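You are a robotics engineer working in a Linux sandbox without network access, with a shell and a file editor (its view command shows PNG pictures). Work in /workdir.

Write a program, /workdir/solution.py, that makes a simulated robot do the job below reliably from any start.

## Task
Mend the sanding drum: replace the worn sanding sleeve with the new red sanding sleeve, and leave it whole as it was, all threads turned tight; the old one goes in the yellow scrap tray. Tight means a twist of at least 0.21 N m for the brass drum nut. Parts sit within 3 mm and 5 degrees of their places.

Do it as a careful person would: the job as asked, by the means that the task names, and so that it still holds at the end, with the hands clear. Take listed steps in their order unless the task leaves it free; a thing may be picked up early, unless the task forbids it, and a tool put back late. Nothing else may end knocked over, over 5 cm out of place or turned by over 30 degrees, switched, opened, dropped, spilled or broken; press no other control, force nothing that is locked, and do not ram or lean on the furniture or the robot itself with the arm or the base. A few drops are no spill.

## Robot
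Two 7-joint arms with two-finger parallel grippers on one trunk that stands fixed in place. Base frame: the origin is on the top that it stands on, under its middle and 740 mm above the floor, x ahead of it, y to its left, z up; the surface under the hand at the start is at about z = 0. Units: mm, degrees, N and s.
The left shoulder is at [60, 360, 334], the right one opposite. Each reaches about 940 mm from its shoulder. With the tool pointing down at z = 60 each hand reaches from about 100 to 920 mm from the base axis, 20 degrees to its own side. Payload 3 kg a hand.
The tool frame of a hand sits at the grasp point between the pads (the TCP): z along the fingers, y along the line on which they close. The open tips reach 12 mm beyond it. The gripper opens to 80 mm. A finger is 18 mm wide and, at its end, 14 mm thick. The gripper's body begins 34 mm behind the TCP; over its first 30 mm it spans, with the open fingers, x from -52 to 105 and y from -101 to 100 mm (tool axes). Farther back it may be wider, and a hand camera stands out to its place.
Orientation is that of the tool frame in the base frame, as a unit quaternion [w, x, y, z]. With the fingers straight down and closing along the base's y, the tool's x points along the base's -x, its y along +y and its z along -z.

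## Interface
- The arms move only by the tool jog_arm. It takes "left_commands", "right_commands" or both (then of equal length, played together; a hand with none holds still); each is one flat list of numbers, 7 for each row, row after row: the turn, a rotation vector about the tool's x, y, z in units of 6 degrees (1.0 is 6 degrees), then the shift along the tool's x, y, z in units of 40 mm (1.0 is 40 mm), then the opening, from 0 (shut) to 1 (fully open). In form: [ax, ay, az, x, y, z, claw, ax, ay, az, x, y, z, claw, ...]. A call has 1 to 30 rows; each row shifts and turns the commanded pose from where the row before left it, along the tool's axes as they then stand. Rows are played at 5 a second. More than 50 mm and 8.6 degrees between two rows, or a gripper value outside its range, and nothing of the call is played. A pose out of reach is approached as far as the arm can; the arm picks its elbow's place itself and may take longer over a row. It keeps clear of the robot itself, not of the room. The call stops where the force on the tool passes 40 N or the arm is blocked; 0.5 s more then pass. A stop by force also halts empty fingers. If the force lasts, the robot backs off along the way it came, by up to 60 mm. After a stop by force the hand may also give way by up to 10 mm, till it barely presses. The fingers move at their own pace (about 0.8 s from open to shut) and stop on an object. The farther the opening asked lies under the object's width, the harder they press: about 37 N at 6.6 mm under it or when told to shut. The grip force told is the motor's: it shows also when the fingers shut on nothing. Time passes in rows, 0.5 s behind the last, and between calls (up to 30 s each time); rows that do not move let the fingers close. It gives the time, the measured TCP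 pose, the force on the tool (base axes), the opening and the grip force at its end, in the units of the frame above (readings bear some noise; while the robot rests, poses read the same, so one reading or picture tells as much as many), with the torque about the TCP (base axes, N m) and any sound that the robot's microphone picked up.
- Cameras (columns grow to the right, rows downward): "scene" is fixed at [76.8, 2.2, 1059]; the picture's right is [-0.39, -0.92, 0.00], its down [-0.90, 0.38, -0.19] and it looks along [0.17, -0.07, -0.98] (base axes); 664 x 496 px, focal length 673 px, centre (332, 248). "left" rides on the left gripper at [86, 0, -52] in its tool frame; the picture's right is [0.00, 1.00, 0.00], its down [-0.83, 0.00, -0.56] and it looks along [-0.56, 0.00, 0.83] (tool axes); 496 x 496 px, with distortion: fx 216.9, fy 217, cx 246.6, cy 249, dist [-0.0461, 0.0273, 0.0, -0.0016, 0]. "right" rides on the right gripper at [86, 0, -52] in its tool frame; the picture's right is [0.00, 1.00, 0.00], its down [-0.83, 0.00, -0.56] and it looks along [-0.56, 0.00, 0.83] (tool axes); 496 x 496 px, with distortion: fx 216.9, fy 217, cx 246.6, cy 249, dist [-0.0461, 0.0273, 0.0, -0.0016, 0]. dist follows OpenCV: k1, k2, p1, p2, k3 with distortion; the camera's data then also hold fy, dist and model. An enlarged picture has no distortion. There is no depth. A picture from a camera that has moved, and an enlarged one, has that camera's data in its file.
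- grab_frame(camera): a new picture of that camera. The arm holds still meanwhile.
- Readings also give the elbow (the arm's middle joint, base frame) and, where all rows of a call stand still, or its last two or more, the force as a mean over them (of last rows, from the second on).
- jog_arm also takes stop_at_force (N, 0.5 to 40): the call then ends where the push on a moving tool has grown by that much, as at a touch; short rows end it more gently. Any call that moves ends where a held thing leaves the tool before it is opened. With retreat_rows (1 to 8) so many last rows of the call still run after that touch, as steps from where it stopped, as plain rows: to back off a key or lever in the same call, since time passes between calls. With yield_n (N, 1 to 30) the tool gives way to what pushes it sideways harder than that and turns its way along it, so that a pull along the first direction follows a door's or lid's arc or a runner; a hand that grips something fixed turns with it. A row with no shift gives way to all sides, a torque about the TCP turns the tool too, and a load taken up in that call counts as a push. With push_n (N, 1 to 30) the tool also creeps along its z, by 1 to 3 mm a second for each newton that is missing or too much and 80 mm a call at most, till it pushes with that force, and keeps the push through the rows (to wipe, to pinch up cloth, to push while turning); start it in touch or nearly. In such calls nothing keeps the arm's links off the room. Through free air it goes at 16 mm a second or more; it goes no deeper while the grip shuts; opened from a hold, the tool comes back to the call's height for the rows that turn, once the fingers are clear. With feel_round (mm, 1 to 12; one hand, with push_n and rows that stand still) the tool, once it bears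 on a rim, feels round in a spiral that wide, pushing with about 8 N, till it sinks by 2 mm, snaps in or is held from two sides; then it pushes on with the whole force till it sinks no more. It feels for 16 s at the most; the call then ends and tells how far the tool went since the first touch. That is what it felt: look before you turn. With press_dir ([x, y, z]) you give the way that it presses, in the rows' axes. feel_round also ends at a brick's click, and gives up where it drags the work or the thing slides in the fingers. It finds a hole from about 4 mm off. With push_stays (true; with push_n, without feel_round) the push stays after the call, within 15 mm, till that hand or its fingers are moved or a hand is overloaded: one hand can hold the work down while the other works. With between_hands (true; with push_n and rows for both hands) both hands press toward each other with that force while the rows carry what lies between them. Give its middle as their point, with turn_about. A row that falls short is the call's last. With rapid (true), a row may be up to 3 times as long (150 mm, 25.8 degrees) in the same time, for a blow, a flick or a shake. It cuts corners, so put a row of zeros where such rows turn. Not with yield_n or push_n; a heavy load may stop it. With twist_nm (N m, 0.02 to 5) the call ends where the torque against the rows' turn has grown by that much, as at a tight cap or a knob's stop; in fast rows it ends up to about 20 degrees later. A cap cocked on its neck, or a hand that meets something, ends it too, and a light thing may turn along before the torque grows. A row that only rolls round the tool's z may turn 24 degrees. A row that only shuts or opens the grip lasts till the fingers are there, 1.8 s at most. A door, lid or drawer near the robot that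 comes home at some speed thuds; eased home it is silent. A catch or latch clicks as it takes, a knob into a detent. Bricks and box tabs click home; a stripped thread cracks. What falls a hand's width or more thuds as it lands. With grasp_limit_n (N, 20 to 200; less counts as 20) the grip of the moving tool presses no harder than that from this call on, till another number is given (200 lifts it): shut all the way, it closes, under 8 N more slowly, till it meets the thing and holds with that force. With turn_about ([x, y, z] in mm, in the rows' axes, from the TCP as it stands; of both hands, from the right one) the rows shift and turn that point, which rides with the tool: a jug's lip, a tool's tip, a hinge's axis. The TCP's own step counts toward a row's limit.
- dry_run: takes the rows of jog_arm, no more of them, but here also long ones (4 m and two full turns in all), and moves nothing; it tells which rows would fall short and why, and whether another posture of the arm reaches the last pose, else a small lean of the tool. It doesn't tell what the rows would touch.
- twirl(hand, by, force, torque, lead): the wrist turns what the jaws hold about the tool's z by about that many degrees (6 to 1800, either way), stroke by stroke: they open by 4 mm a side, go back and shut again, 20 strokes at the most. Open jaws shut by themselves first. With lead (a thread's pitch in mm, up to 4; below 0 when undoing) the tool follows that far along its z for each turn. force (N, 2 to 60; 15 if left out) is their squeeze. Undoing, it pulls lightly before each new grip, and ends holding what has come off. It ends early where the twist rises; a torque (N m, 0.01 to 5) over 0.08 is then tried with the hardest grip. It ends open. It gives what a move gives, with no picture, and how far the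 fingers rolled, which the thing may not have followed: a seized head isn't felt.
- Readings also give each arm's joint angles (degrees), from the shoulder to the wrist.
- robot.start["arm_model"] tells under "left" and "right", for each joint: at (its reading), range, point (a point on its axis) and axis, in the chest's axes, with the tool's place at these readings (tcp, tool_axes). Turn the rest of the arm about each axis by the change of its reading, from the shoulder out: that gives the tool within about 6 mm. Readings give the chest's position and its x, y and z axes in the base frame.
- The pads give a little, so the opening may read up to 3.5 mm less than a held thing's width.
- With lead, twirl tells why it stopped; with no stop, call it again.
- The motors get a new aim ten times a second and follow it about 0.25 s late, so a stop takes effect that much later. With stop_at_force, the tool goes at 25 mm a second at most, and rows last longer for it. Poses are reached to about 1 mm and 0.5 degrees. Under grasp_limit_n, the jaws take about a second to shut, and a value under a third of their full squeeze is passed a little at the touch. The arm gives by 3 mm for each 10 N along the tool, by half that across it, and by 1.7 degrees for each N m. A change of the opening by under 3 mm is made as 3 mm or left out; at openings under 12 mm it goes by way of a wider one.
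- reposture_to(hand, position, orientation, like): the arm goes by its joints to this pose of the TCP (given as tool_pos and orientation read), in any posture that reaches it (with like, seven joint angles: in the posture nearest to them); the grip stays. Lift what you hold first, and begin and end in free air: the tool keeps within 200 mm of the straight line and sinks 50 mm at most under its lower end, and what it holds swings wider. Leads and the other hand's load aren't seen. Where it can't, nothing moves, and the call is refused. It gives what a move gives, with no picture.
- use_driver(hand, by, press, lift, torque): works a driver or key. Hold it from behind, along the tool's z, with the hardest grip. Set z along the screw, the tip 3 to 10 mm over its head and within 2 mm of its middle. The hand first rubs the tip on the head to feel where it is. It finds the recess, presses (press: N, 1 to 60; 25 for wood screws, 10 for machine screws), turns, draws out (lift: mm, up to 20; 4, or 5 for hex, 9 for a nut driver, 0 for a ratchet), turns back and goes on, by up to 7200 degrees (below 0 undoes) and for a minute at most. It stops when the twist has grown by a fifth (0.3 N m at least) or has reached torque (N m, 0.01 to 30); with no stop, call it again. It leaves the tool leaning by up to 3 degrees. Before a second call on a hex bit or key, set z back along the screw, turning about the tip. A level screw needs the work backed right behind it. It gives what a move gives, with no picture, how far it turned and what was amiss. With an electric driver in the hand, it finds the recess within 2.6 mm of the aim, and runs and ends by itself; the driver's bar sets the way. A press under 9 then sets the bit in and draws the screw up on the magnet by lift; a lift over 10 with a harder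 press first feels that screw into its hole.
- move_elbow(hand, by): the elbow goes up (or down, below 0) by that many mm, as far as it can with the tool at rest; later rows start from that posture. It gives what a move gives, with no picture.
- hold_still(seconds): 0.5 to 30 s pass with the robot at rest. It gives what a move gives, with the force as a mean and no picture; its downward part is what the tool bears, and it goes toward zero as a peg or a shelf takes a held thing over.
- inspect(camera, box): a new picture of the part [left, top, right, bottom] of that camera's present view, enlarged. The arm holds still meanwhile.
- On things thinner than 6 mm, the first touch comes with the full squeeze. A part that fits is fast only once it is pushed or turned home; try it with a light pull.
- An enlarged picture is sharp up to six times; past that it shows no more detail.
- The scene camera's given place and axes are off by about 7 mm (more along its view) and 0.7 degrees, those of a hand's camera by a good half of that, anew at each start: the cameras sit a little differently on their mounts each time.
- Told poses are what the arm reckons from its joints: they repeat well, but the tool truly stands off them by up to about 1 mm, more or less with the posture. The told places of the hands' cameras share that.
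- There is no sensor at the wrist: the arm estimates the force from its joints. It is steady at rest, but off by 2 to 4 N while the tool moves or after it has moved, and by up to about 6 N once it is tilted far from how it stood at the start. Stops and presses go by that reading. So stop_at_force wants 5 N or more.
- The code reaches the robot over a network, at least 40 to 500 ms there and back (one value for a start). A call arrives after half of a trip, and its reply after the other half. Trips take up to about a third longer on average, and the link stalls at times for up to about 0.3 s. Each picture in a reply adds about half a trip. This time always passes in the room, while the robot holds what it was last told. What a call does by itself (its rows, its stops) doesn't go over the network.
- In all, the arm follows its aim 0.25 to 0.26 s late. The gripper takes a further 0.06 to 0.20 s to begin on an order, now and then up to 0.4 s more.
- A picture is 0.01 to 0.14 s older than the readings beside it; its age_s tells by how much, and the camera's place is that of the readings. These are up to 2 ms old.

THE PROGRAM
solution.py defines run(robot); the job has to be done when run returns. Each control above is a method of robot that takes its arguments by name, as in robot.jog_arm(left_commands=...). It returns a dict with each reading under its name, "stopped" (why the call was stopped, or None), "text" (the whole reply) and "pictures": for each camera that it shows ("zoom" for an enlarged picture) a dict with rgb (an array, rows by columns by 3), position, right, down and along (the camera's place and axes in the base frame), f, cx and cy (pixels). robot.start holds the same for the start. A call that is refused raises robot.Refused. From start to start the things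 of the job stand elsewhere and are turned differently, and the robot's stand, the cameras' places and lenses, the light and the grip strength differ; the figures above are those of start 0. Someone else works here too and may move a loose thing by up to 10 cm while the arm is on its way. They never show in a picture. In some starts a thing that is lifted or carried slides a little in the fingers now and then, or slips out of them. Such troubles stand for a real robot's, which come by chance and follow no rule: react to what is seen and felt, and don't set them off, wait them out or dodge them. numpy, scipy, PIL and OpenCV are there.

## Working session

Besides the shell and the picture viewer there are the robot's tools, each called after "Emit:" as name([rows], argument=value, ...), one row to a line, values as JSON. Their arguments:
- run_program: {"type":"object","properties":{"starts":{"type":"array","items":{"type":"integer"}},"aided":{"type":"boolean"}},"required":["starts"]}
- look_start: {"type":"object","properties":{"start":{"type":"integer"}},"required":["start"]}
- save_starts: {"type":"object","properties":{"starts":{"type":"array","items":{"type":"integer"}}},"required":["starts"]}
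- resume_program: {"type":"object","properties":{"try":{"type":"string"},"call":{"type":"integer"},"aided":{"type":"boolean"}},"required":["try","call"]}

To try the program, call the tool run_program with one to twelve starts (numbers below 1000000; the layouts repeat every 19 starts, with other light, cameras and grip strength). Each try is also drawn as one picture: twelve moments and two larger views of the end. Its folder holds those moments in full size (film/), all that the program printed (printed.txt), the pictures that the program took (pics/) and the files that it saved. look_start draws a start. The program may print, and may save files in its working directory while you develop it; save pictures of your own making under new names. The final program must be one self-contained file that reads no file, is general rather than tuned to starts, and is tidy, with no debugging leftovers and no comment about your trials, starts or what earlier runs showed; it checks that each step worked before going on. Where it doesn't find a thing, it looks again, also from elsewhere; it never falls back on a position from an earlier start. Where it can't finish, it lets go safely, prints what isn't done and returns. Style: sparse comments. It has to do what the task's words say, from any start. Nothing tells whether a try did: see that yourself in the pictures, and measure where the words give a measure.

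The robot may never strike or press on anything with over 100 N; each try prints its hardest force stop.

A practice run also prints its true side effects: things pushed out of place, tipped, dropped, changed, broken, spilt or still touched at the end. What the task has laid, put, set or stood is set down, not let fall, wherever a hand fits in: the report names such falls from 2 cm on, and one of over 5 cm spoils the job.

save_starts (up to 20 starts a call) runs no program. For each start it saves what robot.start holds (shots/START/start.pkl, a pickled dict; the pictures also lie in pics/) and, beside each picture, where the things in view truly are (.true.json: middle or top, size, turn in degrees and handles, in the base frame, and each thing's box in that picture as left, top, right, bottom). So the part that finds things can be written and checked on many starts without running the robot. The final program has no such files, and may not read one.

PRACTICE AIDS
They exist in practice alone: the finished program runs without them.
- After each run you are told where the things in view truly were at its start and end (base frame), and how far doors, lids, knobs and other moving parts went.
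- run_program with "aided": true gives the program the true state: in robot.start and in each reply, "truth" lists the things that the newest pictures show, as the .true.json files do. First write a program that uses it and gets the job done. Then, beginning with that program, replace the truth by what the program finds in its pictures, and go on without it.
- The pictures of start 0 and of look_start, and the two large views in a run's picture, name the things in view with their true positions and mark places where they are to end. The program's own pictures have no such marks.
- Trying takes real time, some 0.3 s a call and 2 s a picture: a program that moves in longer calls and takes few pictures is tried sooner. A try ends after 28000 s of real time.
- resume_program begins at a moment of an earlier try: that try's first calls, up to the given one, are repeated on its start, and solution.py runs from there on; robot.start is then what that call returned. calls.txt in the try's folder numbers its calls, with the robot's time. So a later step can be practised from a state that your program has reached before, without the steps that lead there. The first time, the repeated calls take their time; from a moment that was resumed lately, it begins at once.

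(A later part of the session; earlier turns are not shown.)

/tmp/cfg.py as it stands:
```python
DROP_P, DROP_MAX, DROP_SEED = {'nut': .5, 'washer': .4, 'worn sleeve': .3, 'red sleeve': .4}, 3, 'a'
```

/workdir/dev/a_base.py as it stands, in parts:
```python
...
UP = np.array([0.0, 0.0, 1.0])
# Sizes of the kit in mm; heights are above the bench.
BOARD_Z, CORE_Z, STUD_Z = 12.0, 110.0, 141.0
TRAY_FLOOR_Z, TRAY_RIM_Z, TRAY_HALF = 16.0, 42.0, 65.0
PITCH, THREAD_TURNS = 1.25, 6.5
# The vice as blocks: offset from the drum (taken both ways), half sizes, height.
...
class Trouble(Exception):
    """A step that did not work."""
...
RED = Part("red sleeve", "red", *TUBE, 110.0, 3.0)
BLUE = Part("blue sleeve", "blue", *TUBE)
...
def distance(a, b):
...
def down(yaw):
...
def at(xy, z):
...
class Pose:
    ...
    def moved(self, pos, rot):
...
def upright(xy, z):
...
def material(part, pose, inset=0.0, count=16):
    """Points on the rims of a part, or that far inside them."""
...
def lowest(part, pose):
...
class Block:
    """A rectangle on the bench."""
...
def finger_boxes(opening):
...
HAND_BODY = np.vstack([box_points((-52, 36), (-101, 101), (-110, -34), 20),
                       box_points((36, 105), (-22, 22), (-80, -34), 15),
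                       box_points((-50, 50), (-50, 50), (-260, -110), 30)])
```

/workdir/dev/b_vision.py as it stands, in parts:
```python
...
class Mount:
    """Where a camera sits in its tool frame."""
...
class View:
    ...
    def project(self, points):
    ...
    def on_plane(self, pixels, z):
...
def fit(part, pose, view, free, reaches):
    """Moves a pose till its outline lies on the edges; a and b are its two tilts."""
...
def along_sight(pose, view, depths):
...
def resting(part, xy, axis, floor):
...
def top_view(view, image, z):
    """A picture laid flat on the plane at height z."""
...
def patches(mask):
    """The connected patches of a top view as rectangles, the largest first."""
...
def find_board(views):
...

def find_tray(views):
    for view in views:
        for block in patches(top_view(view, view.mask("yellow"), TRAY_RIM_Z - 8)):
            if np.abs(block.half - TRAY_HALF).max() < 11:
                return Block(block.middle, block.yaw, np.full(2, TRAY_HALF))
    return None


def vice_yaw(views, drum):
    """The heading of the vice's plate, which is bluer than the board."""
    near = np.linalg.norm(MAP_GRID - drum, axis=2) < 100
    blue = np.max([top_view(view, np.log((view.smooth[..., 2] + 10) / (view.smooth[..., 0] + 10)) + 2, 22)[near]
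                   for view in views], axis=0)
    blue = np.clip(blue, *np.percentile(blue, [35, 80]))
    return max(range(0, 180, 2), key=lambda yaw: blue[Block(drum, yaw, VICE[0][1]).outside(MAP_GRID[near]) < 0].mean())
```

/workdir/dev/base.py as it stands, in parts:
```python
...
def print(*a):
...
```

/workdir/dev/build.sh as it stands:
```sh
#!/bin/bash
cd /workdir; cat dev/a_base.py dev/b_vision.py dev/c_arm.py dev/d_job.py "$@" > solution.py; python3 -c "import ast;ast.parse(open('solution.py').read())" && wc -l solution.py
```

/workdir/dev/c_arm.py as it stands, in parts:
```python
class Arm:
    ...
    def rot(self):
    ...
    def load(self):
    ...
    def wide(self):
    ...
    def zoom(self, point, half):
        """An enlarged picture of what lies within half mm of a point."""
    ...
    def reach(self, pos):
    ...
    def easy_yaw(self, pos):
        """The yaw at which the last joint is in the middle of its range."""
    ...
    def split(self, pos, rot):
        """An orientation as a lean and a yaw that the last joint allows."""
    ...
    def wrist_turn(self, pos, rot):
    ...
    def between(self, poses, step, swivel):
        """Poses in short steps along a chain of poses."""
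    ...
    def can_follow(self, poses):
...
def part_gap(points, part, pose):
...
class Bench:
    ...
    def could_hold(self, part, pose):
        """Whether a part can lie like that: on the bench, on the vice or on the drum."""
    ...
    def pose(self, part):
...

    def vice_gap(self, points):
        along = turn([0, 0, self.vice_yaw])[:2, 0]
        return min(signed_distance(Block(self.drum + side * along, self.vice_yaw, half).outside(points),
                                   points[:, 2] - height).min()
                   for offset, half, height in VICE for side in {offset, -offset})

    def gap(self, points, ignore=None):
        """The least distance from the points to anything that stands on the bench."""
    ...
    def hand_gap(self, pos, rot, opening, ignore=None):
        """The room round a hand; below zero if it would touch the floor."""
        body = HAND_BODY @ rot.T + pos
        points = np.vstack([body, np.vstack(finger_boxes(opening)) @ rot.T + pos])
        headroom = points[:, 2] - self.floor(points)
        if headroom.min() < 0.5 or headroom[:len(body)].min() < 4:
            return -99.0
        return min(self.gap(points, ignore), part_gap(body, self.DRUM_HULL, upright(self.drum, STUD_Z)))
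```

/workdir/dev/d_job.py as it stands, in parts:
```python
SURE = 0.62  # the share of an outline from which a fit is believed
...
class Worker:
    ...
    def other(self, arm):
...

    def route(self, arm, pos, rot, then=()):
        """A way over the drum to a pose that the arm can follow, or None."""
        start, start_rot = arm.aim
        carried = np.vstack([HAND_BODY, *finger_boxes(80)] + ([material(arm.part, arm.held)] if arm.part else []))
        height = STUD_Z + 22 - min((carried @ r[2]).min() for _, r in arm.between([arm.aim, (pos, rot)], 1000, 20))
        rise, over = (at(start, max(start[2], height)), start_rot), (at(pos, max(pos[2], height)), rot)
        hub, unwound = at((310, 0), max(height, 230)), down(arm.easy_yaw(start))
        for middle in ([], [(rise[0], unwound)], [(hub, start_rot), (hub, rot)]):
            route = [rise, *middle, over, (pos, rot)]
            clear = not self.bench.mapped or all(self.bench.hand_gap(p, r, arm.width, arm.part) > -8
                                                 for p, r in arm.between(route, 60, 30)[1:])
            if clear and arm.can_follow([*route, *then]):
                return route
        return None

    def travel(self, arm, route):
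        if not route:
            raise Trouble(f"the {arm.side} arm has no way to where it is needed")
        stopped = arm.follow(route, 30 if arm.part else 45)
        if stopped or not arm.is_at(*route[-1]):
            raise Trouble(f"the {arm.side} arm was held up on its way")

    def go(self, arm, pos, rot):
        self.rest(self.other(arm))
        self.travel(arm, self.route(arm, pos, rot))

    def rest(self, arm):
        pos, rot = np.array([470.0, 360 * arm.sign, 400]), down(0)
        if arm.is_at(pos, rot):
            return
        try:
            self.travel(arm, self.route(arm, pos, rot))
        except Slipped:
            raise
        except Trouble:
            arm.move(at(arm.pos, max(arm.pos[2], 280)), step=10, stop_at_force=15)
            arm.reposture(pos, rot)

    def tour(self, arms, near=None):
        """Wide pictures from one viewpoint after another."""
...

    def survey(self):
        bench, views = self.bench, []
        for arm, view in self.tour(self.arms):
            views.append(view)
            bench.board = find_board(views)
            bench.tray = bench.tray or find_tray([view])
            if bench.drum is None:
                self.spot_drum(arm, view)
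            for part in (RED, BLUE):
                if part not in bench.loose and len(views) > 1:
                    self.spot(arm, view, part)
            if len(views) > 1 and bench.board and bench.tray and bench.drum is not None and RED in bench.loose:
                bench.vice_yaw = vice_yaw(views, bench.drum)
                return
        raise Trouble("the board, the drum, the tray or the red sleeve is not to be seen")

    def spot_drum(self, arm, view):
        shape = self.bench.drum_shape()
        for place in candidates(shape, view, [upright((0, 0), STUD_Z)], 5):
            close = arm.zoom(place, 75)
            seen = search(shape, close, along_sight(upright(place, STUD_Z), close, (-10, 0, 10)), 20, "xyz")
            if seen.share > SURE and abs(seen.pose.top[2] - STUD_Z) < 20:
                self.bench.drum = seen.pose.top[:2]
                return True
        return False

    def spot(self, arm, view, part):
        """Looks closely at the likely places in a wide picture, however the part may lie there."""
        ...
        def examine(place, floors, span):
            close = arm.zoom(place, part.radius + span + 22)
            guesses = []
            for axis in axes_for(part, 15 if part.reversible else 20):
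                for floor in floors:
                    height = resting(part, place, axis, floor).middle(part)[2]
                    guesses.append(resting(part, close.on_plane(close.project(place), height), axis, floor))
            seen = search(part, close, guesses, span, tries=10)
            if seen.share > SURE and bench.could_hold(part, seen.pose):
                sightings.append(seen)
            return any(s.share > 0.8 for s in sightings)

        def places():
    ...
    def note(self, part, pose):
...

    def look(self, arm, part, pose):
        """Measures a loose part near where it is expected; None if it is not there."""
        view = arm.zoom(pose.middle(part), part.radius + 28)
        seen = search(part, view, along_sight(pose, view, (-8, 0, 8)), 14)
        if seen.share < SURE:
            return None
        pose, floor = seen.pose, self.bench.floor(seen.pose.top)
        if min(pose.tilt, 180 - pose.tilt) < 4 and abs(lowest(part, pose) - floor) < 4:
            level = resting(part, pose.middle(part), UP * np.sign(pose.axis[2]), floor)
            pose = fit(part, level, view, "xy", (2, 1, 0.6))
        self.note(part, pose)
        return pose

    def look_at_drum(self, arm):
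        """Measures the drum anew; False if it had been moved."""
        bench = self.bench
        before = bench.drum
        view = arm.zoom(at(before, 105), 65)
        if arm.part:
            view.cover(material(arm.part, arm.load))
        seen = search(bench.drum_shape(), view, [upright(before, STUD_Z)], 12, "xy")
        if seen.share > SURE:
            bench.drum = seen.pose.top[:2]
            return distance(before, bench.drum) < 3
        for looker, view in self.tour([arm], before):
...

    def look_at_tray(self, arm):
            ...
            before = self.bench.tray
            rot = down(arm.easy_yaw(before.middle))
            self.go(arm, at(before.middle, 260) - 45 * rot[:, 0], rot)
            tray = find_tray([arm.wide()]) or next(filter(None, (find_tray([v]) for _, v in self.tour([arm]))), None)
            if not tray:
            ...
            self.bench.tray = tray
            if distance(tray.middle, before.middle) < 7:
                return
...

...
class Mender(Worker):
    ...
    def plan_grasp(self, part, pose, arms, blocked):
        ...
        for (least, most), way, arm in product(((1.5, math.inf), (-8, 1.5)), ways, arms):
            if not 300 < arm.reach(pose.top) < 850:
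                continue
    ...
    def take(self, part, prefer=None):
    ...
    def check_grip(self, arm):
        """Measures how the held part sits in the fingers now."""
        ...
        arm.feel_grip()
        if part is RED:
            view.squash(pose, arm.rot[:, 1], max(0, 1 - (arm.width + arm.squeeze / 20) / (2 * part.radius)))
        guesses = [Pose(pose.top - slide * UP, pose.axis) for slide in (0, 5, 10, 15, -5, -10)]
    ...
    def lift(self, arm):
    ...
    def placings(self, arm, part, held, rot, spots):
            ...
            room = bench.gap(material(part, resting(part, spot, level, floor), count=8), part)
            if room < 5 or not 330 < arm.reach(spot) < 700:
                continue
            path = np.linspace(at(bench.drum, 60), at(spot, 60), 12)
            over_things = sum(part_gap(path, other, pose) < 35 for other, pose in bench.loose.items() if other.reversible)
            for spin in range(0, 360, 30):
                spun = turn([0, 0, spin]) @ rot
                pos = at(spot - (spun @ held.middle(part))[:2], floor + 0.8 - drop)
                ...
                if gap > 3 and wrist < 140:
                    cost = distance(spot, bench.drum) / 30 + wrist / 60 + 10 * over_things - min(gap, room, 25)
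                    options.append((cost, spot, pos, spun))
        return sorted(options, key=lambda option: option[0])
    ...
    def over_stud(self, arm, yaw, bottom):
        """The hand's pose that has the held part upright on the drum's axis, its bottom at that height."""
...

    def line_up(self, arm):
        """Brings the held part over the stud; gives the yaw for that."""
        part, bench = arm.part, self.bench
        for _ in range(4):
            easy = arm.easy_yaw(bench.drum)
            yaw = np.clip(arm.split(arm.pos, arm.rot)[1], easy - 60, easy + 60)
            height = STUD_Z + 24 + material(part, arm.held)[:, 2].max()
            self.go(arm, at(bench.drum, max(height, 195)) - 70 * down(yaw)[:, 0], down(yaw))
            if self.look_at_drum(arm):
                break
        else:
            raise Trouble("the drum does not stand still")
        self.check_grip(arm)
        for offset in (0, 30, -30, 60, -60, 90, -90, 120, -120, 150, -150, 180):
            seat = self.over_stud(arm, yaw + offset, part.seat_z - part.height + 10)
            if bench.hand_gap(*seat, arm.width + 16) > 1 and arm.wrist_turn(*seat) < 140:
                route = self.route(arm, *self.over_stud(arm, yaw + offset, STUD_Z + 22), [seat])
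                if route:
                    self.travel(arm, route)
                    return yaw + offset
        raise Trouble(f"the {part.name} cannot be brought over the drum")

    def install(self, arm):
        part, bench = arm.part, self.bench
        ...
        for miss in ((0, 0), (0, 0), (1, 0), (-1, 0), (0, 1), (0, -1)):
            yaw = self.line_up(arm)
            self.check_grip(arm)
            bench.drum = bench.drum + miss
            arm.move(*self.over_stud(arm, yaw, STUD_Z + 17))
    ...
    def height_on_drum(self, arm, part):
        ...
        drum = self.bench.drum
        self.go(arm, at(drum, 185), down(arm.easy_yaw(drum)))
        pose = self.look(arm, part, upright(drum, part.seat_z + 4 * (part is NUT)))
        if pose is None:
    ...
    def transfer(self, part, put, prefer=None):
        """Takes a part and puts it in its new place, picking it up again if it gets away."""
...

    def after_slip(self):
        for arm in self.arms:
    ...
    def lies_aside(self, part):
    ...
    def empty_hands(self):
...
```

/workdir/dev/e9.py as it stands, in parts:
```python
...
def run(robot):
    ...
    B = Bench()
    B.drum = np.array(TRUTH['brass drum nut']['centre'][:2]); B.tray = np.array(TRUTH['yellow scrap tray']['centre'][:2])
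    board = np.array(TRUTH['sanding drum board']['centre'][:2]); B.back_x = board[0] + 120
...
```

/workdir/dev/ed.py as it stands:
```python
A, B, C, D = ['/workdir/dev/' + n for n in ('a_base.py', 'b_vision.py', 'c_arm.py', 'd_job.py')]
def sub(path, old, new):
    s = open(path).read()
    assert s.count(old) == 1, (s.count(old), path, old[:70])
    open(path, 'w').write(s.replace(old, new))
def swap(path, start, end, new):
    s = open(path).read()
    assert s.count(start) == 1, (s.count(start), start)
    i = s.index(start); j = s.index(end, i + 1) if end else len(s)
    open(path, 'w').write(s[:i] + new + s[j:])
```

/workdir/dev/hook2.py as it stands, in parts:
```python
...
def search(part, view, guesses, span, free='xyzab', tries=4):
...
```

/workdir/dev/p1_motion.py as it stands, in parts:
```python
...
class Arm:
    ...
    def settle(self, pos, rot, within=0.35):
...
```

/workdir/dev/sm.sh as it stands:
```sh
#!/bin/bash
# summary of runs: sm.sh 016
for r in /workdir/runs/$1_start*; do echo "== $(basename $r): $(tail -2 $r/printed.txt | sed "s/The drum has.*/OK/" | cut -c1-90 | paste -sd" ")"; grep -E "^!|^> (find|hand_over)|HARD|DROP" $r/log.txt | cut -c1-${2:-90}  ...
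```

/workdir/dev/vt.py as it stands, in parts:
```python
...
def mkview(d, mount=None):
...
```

```bash
cd /workdir; cat > /tmp/e.py <<'E'
exec(open('/workdir/dev/ed.py').read())
swap(D, '    def route(self', '    def travel(self', '''    def route(self, arm, pos, rot, then=()):
        """A way over the things on the bench that the arm can follow, or None. Loads are carried low."""
        bench, (start, start_rot) = self.bench, arm.aim
        carried = np.vstack([HAND_BODY, *finger_boxes(80)] + ([material(arm.part, arm.held)] if arm.part else []))

        def raised(p, r, low):
            points = carried @ r.T + p
            need = ((bench.passing_height(points) if low else PASSING_Z) - points[:, 2]).max()
            return p + UP * (need if low else max(need, 0)), r

        def clear(p, r):
            load_gap = bench.gap(material(arm.part, arm.held.moved(p, r)), arm.part) if arm.part else math.inf
            return load_gap > 5 and bench.hand_gap(p, r, arm.width, arm.part) > -8

        hub = np.array([310.0, 0, 230])
        detours = [], [(start, down(arm.easy_yaw(start)))], [(hub, start_rot), (hub, rot)]
        for low, detour in product((True, False) if arm.part else (False,), detours):
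            spacing = (25, 7.5) if low else (90, 15)
            way = [raised(p, r, low) for p, r in arm.between([arm.aim, *detour, (pos, rot)], *spacing)]
            sample = way[::len(way) // 8 + 1] + way[-1:]
            if not bench.mapped or all(clear(*pose) for pose in sample):
                if arm.can_follow([*sample, (pos, rot), *then]):
                    return [*way, (pos, rot)]
        return None

''')
sub(A, 'BOARD_Z, CORE_Z, STUD_Z = 12.0, 110.0, 141.0\n', 'BOARD_Z, CORE_Z, STUD_Z = 12.0, 110.0, 141.0\nPASSING_Z, CARRYING_Z = STUD_Z + 22, 77.0\n')
sub(C, '''    def vice_gap(self''', '''    def passing_height(self, points):
        away = np.linalg.norm(points[:, :2] - self.drum, axis=1)
        return np.clip(PASSING_Z - 1.7 * (away - 32), CARRYING_Z, PASSING_Z)

    def vice_gap(self''')
sub(C, '''        return min(self.gap(points, ignore), part_gap(body, self.DRUM_HULL, upright(self.drum, STUD_Z)))''',
'''        hull_gap = part_gap(body, self.DRUM_HULL, upright(self.drum, STUD_Z))
        return min(self.gap(points[len(body):], ignore), self.gap(body, ignore) - 3, hull_gap)''')
sub(D, '''    def rest(self, arm):''', '''    def hover(self, arm, place, z):
        self.rest(self.other(arm))
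        routes = (self.route(arm, at(place, z), down(arm.easy_yaw(place) + spin)) for spin in (0, 45, -45, 90, -90))
        self.travel(arm, next(filter(None, routes), None))

    def rest(self, arm):''')
sub(D, '''            rot = down(arm.easy_yaw(before.middle))
            self.go(arm, at(before.middle, 260) - 45 * rot[:, 0], rot)
''', '''            self.hover(arm, before.middle, 140 if arm.part else 200)
''')
sub(D, 'if distance(tray.middle, before.middle) < 7:', 'if distance(tray.middle, before.middle) < 12:')
sub(D, '''        self.go(arm, at(drum, 185), down(arm.easy_yaw(drum)))
''', '''        self.hover(arm, drum, 185)
''')
swap(D, '    def line_up(self', '    def install(self', '''    def line_up(self, arm):
        """Brings the held part over the stud; gives the yaw for that."""
        part, bench = arm.part, self.bench
        self.rest(self.other(arm))
        for _ in range(4):
            easy = arm.easy_yaw(bench.drum)
            near = np.clip(arm.split(arm.pos, arm.rot)[1], easy - 60, easy + 60)
            for yaw in near + np.array(sorted(range(-150, 181, 30), key=abs)):
                seat = self.over_stud(arm, yaw, part.seat_z - part.height + 10)
                roomy = bench.hand_gap(*seat, arm.width + 16) > 1 and arm.wrist_turn(*seat) < 140
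                route = roomy and self.route(arm, *self.over_stud(arm, yaw, PASSING_Z), [seat])
                if route:
                    break
            else:
                break
            self.travel(arm, route)
            self.check_grip(arm)
            if self.look_at_drum(arm):
                return yaw
        raise Trouble(f"the {part.name} cannot be brought over the drum")

''')
sub(D, '''            yaw = self.line_up(arm)
            self.check_grip(arm)
''', '''            yaw = self.line_up(arm)
''')
sub(D, '        if part is RED:\n            view.squash', '        if part.reversible:\n            view.squash')
sub(D, 'if not 300 < arm.reach(pose.top) < 850:', 'if not 250 < arm.reach(pose.top) < 850:')
sub(D, '''            if room < 5 or not 330 < arm.reach(spot) < 700:
                continue''', '''            if room < 5 or not 250 < arm.reach(spot) < 800:
                continue''')
sub(D, '''                    cost = distance(spot, bench.drum) / 30 + wrist / 60 + 10 * over_things - min(gap, room, 25)
''', '''                    cost = distance(spot, bench.drum) / 30 + wrist / 60 + 10 * drawbacks - min(gap, room, 25)
''')
sub(D, '''            over_things = sum(part_gap(path, other, pose) < 35 for other, pose in bench.loose.items() if other.reversible)
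''', '''            drawbacks = sum(part_gap(path, other, pose) < 35 for other, pose in bench.loose.items() if other.reversible)
            drawbacks += 3 * (not 330 < arm.reach(spot) < 700)
''')
E
python3 /tmp/e.py; grep -n "def transfer" -A18 dev/d_job.py | head -5; cat dev/vt.py | head -40
```

```text
582:    def transfer(self, part, put, prefer=None):
583-        """Takes a part and puts it in its new place, picking it up again if it gets away."""
584-        for attempt in range(6, -1, -1):
585-            try:
586-                arm = self.take(part, prefer)
import sys, pickle
sys.path.insert(0, '/workdir/dev')
exec(open('/workdir/dev/a_base.py').read() + open('/workdir/dev/b_vision.py').read())
from show import load, sheet
np.set_printoptions(precision=2, suppress=True, linewidth=160)
NAMES = {NUT: 'brass drum nut', WASHER: 'drum washer', WORN: 'worn sanding sleeve', RED: 'new red sanding sleeve', BLUE: 'blue sanding sleeve'}
NOMINAL = Mount(np.array([86.4, 0, -52]), np.array([[0, 1, 0], [-.8272, 0, -.5619], [-.5619, 0, .8272]]).T)
def mkview(d, mount=None):
    return View(d['pic'], d.get('pos', d.get('p')), d.get('rot', d.get('R')), d['width'], mount or d.get('mount') or NOMINAL)
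def tpose(d, part):
    t = d['truth'][NAMES[part]]
    a = turn([0, -t['tilt'], 0]) @ UP if (part is RED and t['tilt'] > 8) else UP
    return Pose(np.array(t['centre']) + a * part.height / 2 + ([0, 0, .5] if part is NUT else 0), a)
def draw(view, items):
    im = view.rgb.copy()
    im[view.blind > 0] = im[view.blind > 0] * 0.8 + np.array([0, 0, 50])
    for part, pose in items:
        pts, nrm, edges, w = match_edges(part, pose, view, 0.6)
        ok = (np.abs(misfit(view, pts, nrm, edges)) < max(0.55, 1.2 / view.scale(pose.top))) * w > 0.5
        for p, o in zip(view.project(pts), ok):
            cv2.circle(im, (int(p[0] * 8), int(p[1] * 8)), 10, (0, 255, 0) if o else (255, 0, 255), -1, shift=3)
    return im
def undist(d):
    p = dict(d['pic'])
    if 'dist' in p:
        K = np.array([[p['f'], 0, p['cx']], [0, p['fy'], p['cy']], [0, 0, 1]]); K2 = K.copy(); K2[1, 1] = p['f']
        p['rgb'] = cv2.undistort(p['rgb'], K, np.array(p['dist']), None, K2)
    return dict(d, pic=p)
```

```bash
cd /workdir; cat > /tmp/e.py <<'E'
exec(open('/workdir/dev/ed.py').read())
sub(D, '''            sample = way[::len(way) // 8 + 1] + way[-1:]
            if not bench.mapped or all(clear(*pose) for pose in sample):
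                if arm.can_follow([*sample, (pos, rot), *then]):
                    return [*way, (pos, rot)]
''', '''            if not bench.mapped or all(clear(*pose) for pose in [*way[1::2], (pos, rot)]):
                if arm.can_follow([*way[:-1:len(way) // 8 + 1], way[-1], (pos, rot), *then]):
                    return [*way, (pos, rot)]
''')
swap(D, '    def survey(self', '    def spot_drum(self', '''    def survey(self):
        bench, views = self.bench, []
        for arm, view in self.tour(self.arms):
            views.append(view)
            bench.board = find_board(views)
            bench.tray = bench.tray or find_tray([view])
            if bench.drum is None:
                self.spot_drum(arm, view)
            if len(views) > 1 and bench.board and bench.tray and bench.drum is not None:
                if all([part in bench.loose or self.spot(arm, view, part) for part in (RED, BLUE)]):
                    break
        if RED not in bench.loose:
            raise Trouble("the board, the drum, the tray or the red sleeve is not to be seen")
        bench.vice_yaw = vice_yaw(views, bench.drum)

''')
sub(D, '''            if seen.share > SURE and bench.could_hold(part, seen.pose):
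                sightings.append(seen)
''', '''            if seen.share > SURE and bench.could_hold(part, seen.pose):
                seen.pose = self.settle(part, seen.pose, close, 12)
                sightings.append(seen)
''')
swap(D, '    def look(self', '    def look_at_drum(self', '''    def settle(self, part, pose, view, slack):
        """A part that seems to stand within slack mm of the floor is taken to stand on it."""
        floor = self.bench.floor(pose.top)
        if min(pose.tilt, 180 - pose.tilt) > 3 + slack / 4 or abs(lowest(part, pose) - floor) > slack:
            return pose
        middle = view.on_plane(view.project(pose.middle(part)), floor + part.height / 2)
        return fit(part, resting(part, middle, UP * np.sign(pose.axis[2]), floor), view, "xy", (2, 1, 0.6))

    def look(self, arm, part, pose):
        """Measures a loose part near where it is expected; None if it is not there."""
        view = arm.zoom(pose.middle(part), part.radius + 28)
        seen = search(part, view, along_sight(pose, view, (-8, 0, 8)), 14)
        if seen.share < SURE:
            return None
        pose = self.settle(part, seen.pose, view, 4)
        self.note(part, pose)
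        return pose

''')
swap(D, '    def transfer(self', '    def after_slip(self', '''    def transfer(self, part, put, prefer=None):
        """Takes a part and puts it in its new place, picking it up again if it gets away."""
        troubles = []
        while len(troubles) < 8:
            try:
                arm = self.take(part, prefer)
                self.lift(arm)
                return put(arm)
            except Slipped as slip:
                troubles.append(str(slip))
                self.after_slip()
                if put == self.park and self.lies_aside(part):
                    return None
            except Trouble as trouble:
                troubles.append(str(trouble))
                self.empty_hands()
                if troubles.count(troubles[-1]) > 2:
                    break
        raise Trouble(troubles[-1])

''')
sub(D, 'for spin in range(0, 360, 30):\n                spun', 'for spin in range(0, 360, 30):\n                spun')
E
python3 /tmp/e.py; python3 - <<'E'
exec(open('/workdir/dev/vt.py').read())
import glob
def find_tray2(view):
    mask = view.mask("yellow")
    for block in patches(top_view(view, mask, TRAY_RIM_Z) & top_view(view, mask, BOARD_Z + 2)):
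        if np.abs(block.half - TRAY_HALF).max() < 11: return block
def find_tray1(view):
    for block in patches(top_view(view, view.mask("yellow"), TRAY_RIM_Z - 8)):
        if np.abs(block.half - TRAY_HALF).max() < 11: return block
for r in sorted(glob.glob('/workdir/runs/016_*'))[:7]:
    D = load(r.split('/')[-1])
    for i, d in enumerate(D):
        if i == 0 or d['tag'].startswith('wide<look_at_tray'):
            v = mkview(d, d['eye'] and Mount(*d['eye']))
            t = np.array(d['truth']['yellow scrap tray']['centre'][:2])
            print(r[-7:], i, *[(b.middle - t, b.half.round()) if b else None for b in (find_tray1(v), find_tray2(v))])
E
```

```text
_start0 0 (array([-1., -7.]), array([67., 68.])) (array([-1., -7.]), array([65., 64.]))
_start0 24 (array([-1., -1.]), array([66., 67.])) (array([ 0., -2.]), array([64., 65.]))
_start0 29 (array([-1., -0.]), array([66., 66.])) (array([-1., -2.]), array([64., 64.]))
start20 0 (array([-3., -0.]), array([66., 66.])) (array([-4.,  1.]), array([65., 65.]))
start20 24 (array([0., 1.]), array([67., 67.])) (array([ 0., -1.]), array([65., 65.]))
start20 29 (array([0., 1.]), array([67., 67.])) (array([ 1., -1.]), array([65., 64.]))
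start21 0 (array([-2., -0.]), array([69., 68.])) (array([-2.,  1.]), array([65., 67.]))
start21 24 (array([-1., -1.]), array([68., 67.])) (array([ 0., -1.]), array([65., 65.]))
start21 29 (array([0., 0.]), array([68., 67.])) (array([ 0., -1.]), array([65., 65.]))
start22 0 (array([ 2., -1.]), array([67., 67.])) (array([ 1., -1.]), array([65., 64.]))
start22 24 (array([-1.,  1.]), array([67., 68.])) (array([0., 0.]), array([66., 65.]))
start22 29 (array([-2., -1.]), array([67., 67.])) (array([ 0., -1.]), array([65., 65.]))
start23 0 (array([-4., -1.]), array([69., 69.])) (array([-3.,  0.]), array([68., 66.]))
start23 31 (array([0., 0.]), array([68., 67.])) (array([ 1., -1.]), array([65., 66.]))
start23 36 (array([-1.,  0.]), array([68., 68.])) (array([ 0., -1.]), array([65., 65.]))
start24 0 (array([-4., -6.]), array([70., 69.])) (array([-4., -6.]), array([68., 65.]))
start25 0 (array([-1., -0.]), array([66., 66.])) (array([-1., -1.]), array([64., 65.]))
```

```bash
cd /workdir; cat > /tmp/e.py <<'E'
exec(open('/workdir/dev/ed.py').read())
sub(B, '''        for block in patches(top_view(view, view.mask("yellow"), TRAY_RIM_Z - 8)):
''', '''        yellow = view.mask("yellow")
        for block in patches(top_view(view, yellow, TRAY_RIM_Z) & top_view(view, yellow, TRAY_FLOOR_Z)):
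''')
swap(B, 'def find_tray(views)', 'def vice_yaw(', '''def find_tray(view):
    yellow = view.mask("yellow")
    for block in patches(top_view(view, yellow, TRAY_RIM_Z) & top_view(view, yellow, TRAY_FLOOR_Z)):
        if np.abs(block.half - TRAY_HALF).max() < 10:
            return Block(block.middle, block.yaw, np.full(2, TRAY_HALF))
    return None


''')
sub(D, 'find_tray([view])', 'find_tray(view)')
sub(D, 'tray = find_tray([arm.wide()]) or next(filter(None, (find_tray([v]) for _, v in self.tour([arm]))), None)',
 'tray = find_tray(arm.wide()) or next(filter(None, (find_tray(view) for _, view in self.tour([arm]))), None)')
E
python3 /tmp/e.py; echo "DROP_P, DROP_MAX, DROP_SEED = {'nut': .25, 'washer': .1, 'worn sleeve': .3, 'red sleeve': .8}, 2, 'b'" > /tmp/cfg.py; dev/build.sh dev/hook2.py /tmp/cfg.py dev/hook_drop.py
```

```text
1551 solution.py
```

Emit:
run_program(starts=[8,9,25,11,14,16,24,1,4,13,15,18], aided=true)

```text
start 8: the program ran to its end; ended at 743 s after 265 calls; force stops 0; side effects: none; picture: runs/023_start8/film.png
truly, at the start (base frame, mm): sanding drum middle [262.0, 48.0, 77.0], turned -77.0 degrees; new red sanding sleeve middle [126.0, -147.0, 34.0], turned 39.0 degrees; drum washer middle [260.0, 59.0, 117.0], turned -77.0 degrees; brass drum nut middle [260.0, 59.0, 131.0], turned -77.0 degrees; worn sanding sleeve middle [260.0, 59.0, 85.0], turned -77.0 degrees; yellow scrap tray top [260.0, 255.0, 16.0], turned -90.0 degrees; sanding drum leaflet middle [501.0, 66.0, 133.0], turned -89.0 degrees
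truly, at the end (base frame, mm): sanding drum middle [262.0, 47.0, 77.0], turned -77.0 degrees; new red sanding sleeve middle [259.0, 58.0, 85.0], turned 37.0 degrees; drum washer middle [259.0, 57.0, 117.0], turned 157.0 degrees; brass drum nut middle [259.0, 58.0, 131.0], turned 70.0 degrees; worn sanding sleeve middle [261.0, 256.0, 41.0], turned -34.0 degrees; yellow scrap tray top [260.0, 255.0, 16.0], turned -90.0 degrees; blue sanding sleeve middle [300.0, -220.0, 37.0], turned -90.0 degrees; sanding drum leaflet middle [501.0, 66.0, 133.0], turned -89.0 degrees; yellow scrap tray middle [260.0, 255.0, 27.0], turned -90.0 degrees
The drum has its red sleeve, the nut is tight and the worn sleeve is in the tray.

start 9: the program ran to its end; ended at 873 s after 1016 calls; force stops 0; side effects: none; picture: runs/023_start9/film.png
truly, at the start (base frame, mm): sanding drum middle [240.0, 45.0, 77.0], turned -105.0 degrees; new red sanding sleeve middle [176.0, -184.0, 37.0], turned 21.0 degrees; drum washer middle [243.0, 55.0, 117.0], turned -105.0 degrees; brass drum nut middle [243.0, 55.0, 131.0], turned -105.0 degrees; worn sanding sleeve middle [243.0, 55.0, 85.0], turned -105.0 degrees; yellow scrap tray top [259.0, 252.0, 16.0], turned -90.0 degrees; sanding drum leaflet middle [524.0, -61.0, 133.0], turned -87.0 degrees; yellow scrap tray middle [259.0, 252.0, 27.0], turned -90.0 degrees
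truly, at the end (base frame, mm): sanding drum middle [240.0, 45.0, 77.0], turned -105.0 degrees; new red sanding sleeve middle [176.0, -184.0, 37.0], turned 21.0 degrees; drum washer middle [294.0, -91.0, 18.0], turned 135.0 degrees; brass drum nut middle [322.0, -22.0, 21.0], turned 116.0 degrees; worn sanding sleeve middle [402.0, 164.0, 29.0], turned -17.0 degrees; yellow scrap tray top [259.0, 252.0, 16.0], turned -90.0 degrees; blue sanding sleeve middle [302.0, -223.0, 37.0], turned -90.0 degrees; sanding drum leaflet middle [524.0, -61.0, 133.0], turned -87.0 degrees; yellow scrap tray middle [259.0, 252.0, 27.0], turned -90.0 degrees
Stopped: no hand can get at the worn sleeve. Not done: put the worn sleeve in the tray, fit the red sleeve, fit the washer, fit and tighten the nut, check the work.

start 25: the program ran to its end; ended at 695 s after 252 calls; force stops 0; side effects: none; picture: runs/023_start25/film.png
truly, at the start (base frame, mm): sanding drum middle [236.0, 44.0, 77.0], turned -114.0 degrees; new red sanding sleeve middle [236.0, -129.0, 37.0], turned 110.0 degrees; drum washer middle [241.0, 54.0, 117.0], turned -114.0 degrees; brass drum nut middle [241.0, 54.0, 131.0], turned -114.0 degrees; worn sanding sleeve middle [241.0, 54.0, 85.0], turned -114.0 degrees; yellow scrap tray top [260.0, 255.0, 16.0], turned -90.0 degrees; sanding drum leaflet middle [533.0, 109.0, 133.0], turned -85.0 degrees; yellow scrap tray middle [260.0, 255.0, 27.0], turned -90.0 degrees
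truly, at the end (base frame, mm): sanding drum middle [236.0, 44.0, 77.0], turned -114.0 degrees; new red sanding sleeve middle [241.0, 55.0, 85.0], turned 114.0 degrees; drum washer middle [240.0, 54.0, 117.0], turned -178.0 degrees; brass drum nut middle [241.0, 54.0, 131.0], turned 136.0 degrees; worn sanding sleeve middle [261.0, 253.0, 41.0], turned -56.0 degrees; yellow scrap tray top [260.0, 255.0, 16.0], turned -90.0 degrees; sanding drum leaflet middle [533.0, 109.0, 133.0], turned -85.0 degrees; blue sanding sleeve middle [300.0, -220.0, 37.0], turned -90.0 degrees; yellow scrap tray middle [260.0, 255.0, 27.0], turned -90.0 degrees
The drum has its red sleeve, the nut is tight and the worn sleeve is in the tray.

start 11: the program ran to its end; ended at 889 s after 316 calls; force stops 0; side effects: none; picture: runs/023_start11/film.png
truly, at the start (base frame, mm): sanding drum middle [337.0, 69.0, 77.0], turned -86.0 degrees; drum washer middle [337.0, 80.0, 117.0], turned -86.0 degrees; brass drum nut middle [337.0, 80.0, 131.0], turned -86.0 degrees; worn sanding sleeve middle [337.0, 80.0, 85.0], turned -86.0 degrees; yellow scrap tray top [310.0, 255.0, 16.0], turned -90.0 degrees; sanding drum leaflet middle [588.0, 73.0, 133.0], turned -98.0 degrees; blue sanding sleeve middle [350.0, -220.0, 37.0], turned -90.0 degrees; sanding drum board middle [310.0, 30.0, 6.0], turned -90.0 degrees
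truly, at the end (base frame, mm): sanding drum middle [337.0, 69.0, 77.0], turned -86.0 degrees; new red sanding sleeve middle [337.0, 80.0, 85.0], turned -123.0 degrees; drum washer middle [338.0, 80.0, 117.0], turned 76.0 degrees; brass drum nut middle [337.0, 80.0, 131.0], turned 153.0 degrees; worn sanding sleeve middle [311.0, 254.0, 41.0], turned -26.0 degrees; yellow scrap tray top [310.0, 255.0, 16.0], turned -90.0 degrees; blue sanding sleeve middle [350.0, -220.0, 37.0], turned -90.0 degrees; yellow scrap tray middle [310.0, 255.0, 27.0], turned -90.0 degrees; sanding drum leaflet middle [588.0, 73.0, 133.0], turned -98.0 degrees
The drum has its red sleeve, the nut is tight and the worn sleeve is in the tray.

start 14: the program ran to its end; ended at 932 s after 392 calls; force stops 0; side effects: none; picture: runs/023_start14/film.png
truly, at the start (base frame, mm): sanding drum middle [254.0, -109.0, 77.0], turned -77.0 degrees; new red sanding sleeve middle [124.0, -182.0, 33.0], turned 25.0 degrees; drum washer middle [251.0, -98.0, 117.0], turned -77.0 degrees; brass drum nut middle [251.0, -98.0, 131.0], turned -77.0 degrees; worn sanding sleeve middle [251.0, -98.0, 85.0], turned -77.0 degrees; yellow scrap tray top [260.0, 155.0, 16.0], turned -90.0 degrees; sanding drum leaflet middle [515.0, -62.0, 133.0], turned -95.0 degrees
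truly, at the end (base frame, mm): sanding drum middle [254.0, -108.0, 77.0], turned -77.0 degrees; new red sanding sleeve middle [251.0, -98.0, 85.0], turned 23.0 degrees; drum washer middle [250.0, -98.0, 117.0], turned -164.0 degrees; brass drum nut middle [251.0, -98.0, 131.0], turned 148.0 degrees; worn sanding sleeve middle [260.0, 153.0, 41.0], turned -38.0 degrees; yellow scrap tray top [260.0, 155.0, 16.0], turned -90.0 degrees; blue sanding sleeve middle [300.0, -320.0, 37.0], turned -90.0 degrees; sanding drum leaflet middle [515.0, -62.0, 133.0], turned -95.0 degrees
The drum has its red sleeve, the nut is tight and the worn sleeve is in the tray.

start 16: the program ran to its end; ended at 712 s after 235 calls; force stops 0; side effects: none; picture: runs/023_start16/film.png
truly, at the start (base frame, mm): sanding drum middle [326.0, -123.0, 77.0], turned -100.0 degrees; new red sanding sleeve middle [208.0, -67.0, 37.0], turned 115.0 degrees; drum washer middle [328.0, -113.0, 117.0], turned -100.0 degrees; brass drum nut middle [328.0, -113.0, 131.0], turned -100.0 degrees; worn sanding sleeve middle [328.0, -113.0, 85.0], turned -100.0 degrees; yellow scrap tray top [310.0, 105.0, 16.0], turned -90.0 degrees; sanding drum leaflet middle [581.0, -17.0, 133.0], turned -88.0 degrees; blue sanding sleeve middle [350.0, -370.0, 37.0], turned -90.0 degrees; yellow scrap tray middle [310.0, 105.0, 27.0], turned -90.0 degrees; sanding drum board middle [310.0, -120.0, 6.0], turned -90.0 degrees
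truly, at the end (base frame, mm): sanding drum middle [325.0, -123.0, 77.0], turned -100.0 degrees; new red sanding sleeve middle [327.0, -113.0, 85.0], turned 114.0 degrees; drum washer middle [328.0, -113.0, 117.0], turned -65.0 degrees; brass drum nut middle [327.0, -112.0, 131.0], turned -174.0 degrees; worn sanding sleeve middle [312.0, 104.0, 41.0], turned -46.0 degrees; yellow scrap tray top [310.0, 105.0, 16.0], turned -90.0 degrees; blue sanding sleeve middle [350.0, -370.0, 37.0], turned -90.0 degrees
The drum has its red sleeve, the nut is tight and the worn sleeve is in the tray.

start 24: the program ran to its end; ended at 686 s after 347 calls; force stops 0; side effects: none; picture: runs/023_start24/film.png
truly, at the start (base frame, mm): sanding drum middle [272.0, 34.0, 77.0], turned -87.0 degrees; new red sanding sleeve middle [273.0, -181.0, 37.0], turned -56.0 degrees; drum washer middle [271.0, 45.0, 117.0], turned -87.0 degrees; brass drum nut middle [271.0, 45.0, 131.0], turned -87.0 degrees; worn sanding sleeve middle [271.0, 45.0, 85.0], turned -87.0 degrees; yellow scrap tray top [310.0, 205.0, 16.0], turned -90.0 degrees; sanding drum leaflet middle [563.0, -17.0, 133.0], turned -88.0 degrees; yellow scrap tray middle [310.0, 205.0, 27.0], turned -90.0 degrees
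truly, at the end (base frame, mm): sanding drum middle [272.0, 34.0, 77.0], turned -86.0 degrees; new red sanding sleeve middle [222.0, -129.0, 38.0], turned -85.0 degrees; drum washer middle [367.0, -57.0, 18.0], turned 9.0 degrees; brass drum nut middle [296.0, 1.0, 37.0], turned 120.0 degrees; worn sanding sleeve middle [310.0, 205.0, 41.0], turned -50.0 degrees; yellow scrap tray top [310.0, 205.0, 16.0], turned -90.0 degrees; blue sanding sleeve middle [350.0, -270.0, 37.0], turned -90.0 degrees; yellow scrap tray middle [310.0, 205.0, 27.0], turned -90.0 degrees
Stopped: the red sleeve cannot be brought over the drum. Not done: fit the red sleeve, fit the washer, fit and tighten the nut, check the work.

start 1: the program ran to its end; ended at 705 s after 298 calls; force stops 0; side effects: none; picture: runs/023_start1/film.png
truly, at the start (base frame, mm): sanding drum middle [302.0, -120.0, 77.0], turned -94.0 degrees; new red sanding sleeve middle [175.0, 22.0, 37.0], turned 28.0 degrees; drum washer middle [303.0, -109.0, 117.0], turned -94.0 degrees; brass drum nut middle [303.0, -109.0, 131.0], turned -94.0 degrees; worn sanding sleeve middle [303.0, -109.0, 85.0], turned -94.0 degrees; yellow scrap tray top [260.0, 205.0, 16.0], turned -90.0 degrees; sanding drum leaflet middle [530.0, 71.0, 133.0], turned -97.0 degrees; blue sanding sleeve middle [300.0, -270.0, 37.0], turned -90.0 degrees
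truly, at the end (base frame, mm): sanding drum middle [302.0, -119.0, 77.0], turned -94.0 degrees; new red sanding sleeve middle [302.0, -108.0, 85.0], turned 27.0 degrees; drum washer middle [302.0, -108.0, 117.0], turned -98.0 degrees; brass drum nut middle [303.0, -108.0, 131.0], turned -170.0 degrees; worn sanding sleeve middle [261.0, 206.0, 41.0], turned -39.0 degrees; yellow scrap tray top [260.0, 205.0, 16.0], turned -90.0 degrees; blue sanding sleeve middle [300.0, -270.0, 37.0], turned -90.0 degrees; sanding drum leaflet middle [530.0, 71.0, 133.0], turned -97.0 degrees
The drum has its red sleeve, the nut is tight and the worn sleeve is in the tray.

start 4: the program ran to its end; ended at 827 s after 297 calls; force stops 1, the hardest at 40 N; side effects: none; picture: runs/023_start4/film.png
truly, at the start (base frame, mm): sanding drum middle [339.0, 1.0, 77.0], turned -105.0 degrees; new red sanding sleeve middle [289.0, -176.0, 37.0], turned 132.0 degrees; drum washer middle [342.0, 12.0, 117.0], turned -105.0 degrees; brass drum nut middle [342.0, 12.0, 131.0], turned -105.0 degrees; worn sanding sleeve middle [342.0, 12.0, 85.0], turned -105.0 degrees; yellow scrap tray top [310.0, 205.0, 16.0], turned -90.0 degrees; sanding drum leaflet middle [567.0, 119.0, 133.0], turned -86.0 degrees; blue sanding sleeve middle [350.0, -270.0, 37.0], turned -90.0 degrees
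truly, at the end (base frame, mm): sanding drum middle [339.0, 1.0, 77.0], turned -105.0 degrees; new red sanding sleeve middle [342.0, 11.0, 85.0], turned 170.0 degrees; drum washer middle [343.0, 11.0, 117.0], turned -45.0 degrees; brass drum nut middle [342.0, 12.0, 131.0], turned 158.0 degrees; worn sanding sleeve middle [312.0, 204.0, 41.0], turned -63.0 degrees; yellow scrap tray top [310.0, 205.0, 16.0], turned -90.0 degrees; blue sanding sleeve middle [350.0, -270.0, 37.0], turned -90.0 degrees; sanding drum leaflet middle [567.0, 119.0, 133.0], turned -86.0 degrees; yellow scrap tray middle [310.0, 205.0, 27.0], turned -90.0 degrees
The drum has its red sleeve, the nut is tight and the worn sleeve is in the tray.

start 13: the program ran to its end; ended at 681 s after 229 calls; force stops 0; side effects: none; picture: runs/023_start13/film.png
truly, at the start (base frame, mm): sanding drum middle [253.0, -46.0, 77.0], turned -77.0 degrees; new red sanding sleeve middle [187.0, -237.0, 37.0], turned -29.0 degrees; drum washer middle [251.0, -35.0, 117.0], turned -77.0 degrees; brass drum nut middle [251.0, -35.0, 131.0], turned -77.0 degrees; worn sanding sleeve middle [251.0, -35.0, 85.0], turned -77.0 degrees; sanding drum leaflet middle [535.0, -123.0, 133.0], turned -84.0 degrees; blue sanding sleeve middle [311.0, -265.0, 37.0], turned -88.0 degrees
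truly, at the end (base frame, mm): sanding drum middle [253.0, -45.0, 77.0], turned -77.0 degrees; new red sanding sleeve middle [250.0, -34.0, 85.0], turned -25.0 degrees; drum washer middle [251.0, -34.0, 117.0], turned -144.0 degrees; brass drum nut middle [251.0, -34.0, 131.0], turned -93.0 degrees; sanding drum leaflet middle [535.0, -123.0, 133.0], turned -84.0 degrees; blue sanding sleeve middle [311.0, -265.0, 37.0], turned -88.0 degrees
The drum has its red sleeve, the nut is tight and the worn sleeve is in the tray.

start 15: the program ran to its end; ended at 876 s after 413 calls; force stops 0; side effects: none; picture: runs/023_start15/film.png
truly, at the start (base frame, mm): sanding drum middle [336.0, -43.0, 77.0], turned -91.0 degrees; new red sanding sleeve middle [225.0, -126.0, 37.0], turned -121.0 degrees; drum washer middle [336.0, -32.0, 117.0], turned -91.0 degrees; brass drum nut middle [336.0, -32.0, 131.0], turned -91.0 degrees; worn sanding sleeve middle [336.0, -32.0, 85.0], turned -91.0 degrees; yellow scrap tray top [308.0, 176.0, 16.0], turned -89.0 degrees; sanding drum leaflet middle [590.0, -114.0, 133.0], turned -91.0 degrees; blue sanding sleeve middle [359.0, -298.0, 37.0], turned -89.0 degrees; yellow scrap tray middle [308.0, 176.0, 27.0], turned -89.0 degrees
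truly, at the end (base frame, mm): sanding drum middle [336.0, -43.0, 77.0], turned -91.0 degrees; new red sanding sleeve middle [6.0, 102.0, 27.0], turned 150.0 degrees; drum washer middle [242.0, -290.0, 18.0], turned 9.0 degrees; brass drum nut middle [261.0, -202.0, 21.0], turned -9.0 degrees; worn sanding sleeve middle [309.0, 175.0, 41.0], turned -40.0 degrees; yellow scrap tray top [308.0, 176.0, 16.0], turned -89.0 degrees; blue sanding sleeve middle [359.0, -298.0, 37.0], turned -89.0 degrees; sanding drum leaflet middle [590.0, -114.0, 133.0], turned -91.0 degrees
Stopped: the red sleeve is not to be found. Not done: fit the red sleeve, fit the washer, fit and tighten the nut, check the work.

start 18: the program ran to its end; ended at 381 s after 121 calls; force stops 0; side effects: none; picture: runs/023_start18/film.png
truly, at the start (base frame, mm): sanding drum middle [268.0, 19.0, 77.0], turned -98.0 degrees; new red sanding sleeve middle [268.0, -159.0, 37.0], turned -177.0 degrees; drum washer middle [269.0, 30.0, 117.0], turned -98.0 degrees; brass drum nut middle [269.0, 30.0, 131.0], turned -98.0 degrees; worn sanding sleeve middle [269.0, 30.0, 85.0], turned -98.0 degrees; yellow scrap tray top [310.0, 205.0, 16.0], turned -90.0 degrees; sanding drum leaflet middle [577.0, -96.0, 133.0], turned -90.0 degrees; blue sanding sleeve middle [350.0, -270.0, 37.0], turned -90.0 degrees
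truly, at the end (base frame, mm): sanding drum middle [268.0, 19.0, 77.0], turned -98.0 degrees; new red sanding sleeve middle [268.0, -159.0, 37.0], turned -177.0 degrees; drum washer middle [269.0, 30.0, 117.0], turned -98.0 degrees; brass drum nut middle [439.0, -140.0, 15.0], turned -96.0 degrees; worn sanding sleeve middle [269.0, 30.0, 85.0], turned -98.0 degrees; yellow scrap tray top [310.0, 205.0, 16.0], turned -90.0 degrees; blue sanding sleeve middle [350.0, -270.0, 37.0], turned -90.0 degrees; sanding drum leaflet middle [577.0, -96.0, 133.0], turned -90.0 degrees; yellow scrap tray middle [310.0, 205.0, 27.0], turned -90.0 degrees
Stopped: no hand can get at the nut. Not done: take the nut off, take the washer off, put the worn sleeve in the tray, fit the red sleeve, fit the washer, fit and tighten the nut, check the work.
```

```bash
cd /workdir; dev/sm.sh 023 100 800
```

```text
== 023_start1: OK
 DROP red sleeve at [175. 22. 124.]; ! line_up Slipped the red sleeve slipped out of the fingers; > find red sleeve; 
== 023_start11: OK
 DROP worn sleeve at [309. 254. 126.]; ! set_down Slipped the worn sleeve slipped out of the fingers; > find worn sleeve; DROP red sleeve at [310. -24. 130.]; ! line_up Slipped the red sleeve slipped out of the fingers; > find red sleeve; ! line_up Trouble the red sleeve cannot be brought over the drum; ! line_up Trouble the red sleeve cannot be brought over the drum; 
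== 023_start13: OK
 DROP nut at [273. 89. 91.]; ! set_down Slipped the nut slipped out of the fingers; > find nut; DROP red sleeve at [ 206. -177. 124.]; ! line_up Slipped the red sleeve slipped out of the fingers; > find red sleeve; 
== 023_start14: OK
 DROP nut at [201. 3. 92.]; ! set_down Slipped the nut slipped out of the fingers; > find nut; DROP red sleeve at [ 161. -154. 138.]; ! line_up Slipped the red sleeve slipped out of the fingers; > find red sleeve; ! lift Slipped the nut slipped out of the fingers; > find nut; 
== 023_start15: Stopped: the red sleeve is not to be found. Not done: fit the red sleeve, fit the washer, 
 DROP nut at [ 254. -220. 90.]; ! set_down Slipped the nut slipped out of the fingers; > find nut; ! look_at_tray Slipped the worn sleeve slipped out of the fingers; > find worn sleeve; DROP red sleeve at [294. -66. 210.]; ! line_up Slipped the red sleeve slipped out of the fingers; > find red sleeve; ! find Trouble the red sleeve is not to be found; > find red sleeve; ! find Trouble the red sleeve is not to be found; > find red sleeve; ! find Trouble the red sleeve is not to be found; ! transfer Trouble the red sleeve is not to be found; 
== 023_start16: OK
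 DROP nut at [ 229. -279. 90.]; ! set_down Slipped the nut slipped out of the fingers; > find nut; DROP worn sleeve at [321. -41. 190.]; ! look_at_tray Slipped the worn sleeve slipped out of the fingers; > find worn sleeve; 
== 023_start18: Stopped: no hand can get at the nut. Not done: take the nut off, take the washer off, put 
 DROP nut at [282. 34. 177.]; ! set_down Slipped the nut slipped out of the fingers; > find nut; > find nut; > find nut; ! plan_grasp Trouble no hand can get at the nut; ! plan_grasp Trouble no hand can get at the nut; ! plan_grasp Trouble no hand can get at the nut; ! transfer Trouble no hand can get at the nut; 
== 023_start24: Stopped: the red sleeve cannot be brought over the drum. Not done: fit the red sleeve, fit
 DROP nut at [297. 2. 162.]; ! set_down Slipped the nut slipped out of the fingers; > find nut; DROP red sleeve at [272. -47. 152.]; ! line_up Slipped the red sleeve slipped out of the fingers; > find red sleeve; ! line_up Trouble the red sleeve cannot be brought over the drum; ! line_up Trouble the red sleeve cannot be brought over the drum; ! line_up Trouble the red sleeve cannot be brought over the drum; ! transfer Trouble the red sleeve cannot be brought over the drum; 
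== 023_start25: OK
 DROP worn sleeve at [250. 154. 145.]; ! look_at_tray Slipped the worn sleeve slipped out of the fingers; > find worn sleeve; DROP nut at [331. -56. 91.]; ! line_up Slipped the nut slipped out of the fingers; > find nut; > find nut; 
== 023_start4: OK
 DROP worn sleeve at [312. 177. 127.]; ! look_at_tray Slipped the worn sleeve slipped out of the fingers; > find worn sleeve; DROP red sleeve at [ 310. -102. 130.]; ! line_up Slipped the red sleeve slipped out of the fingers; > find red sleeve; ! line_up Trouble the red sleeve cannot be brought over the drum; ! lift Slipped the nut slipped out of the fingers; > find nut; HARD stops so far: 1, the hardest at 40 N; 
== 023_start8: OK
 DROP red sleeve at [ 117. -148. 104.]; ! line_up Slipped the red sleeve slipped out of the fingers; > find red sleeve; DROP nut at [259. 59. 177.]; ! line_up Slipped the nut slipped out of the fingers; > find nut; 
== 023_start9: Stopped: no hand can get at the worn sleeve. Not done: put the worn sleeve in the tray, fi
 DROP nut at [290. -14. 175.]; ! set_down Slipped the nut slipped out of the fingers; > find nut; DROP worn sleeve at [252. 178. 127.]; ! look_at_tray Slipped the worn sleeve slipped out of the fingers; > find worn sleeve; > find worn sleeve; > find worn sleeve; > find worn sleeve; ! plan_grasp Trouble no hand can get at the worn sleeve; ! plan_grasp Trouble no hand can get at the worn sleeve; ! plan_grasp Trouble no hand can get at the worn sleeve; ! transfer Trouble no hand can get at the worn sleeve; 
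```

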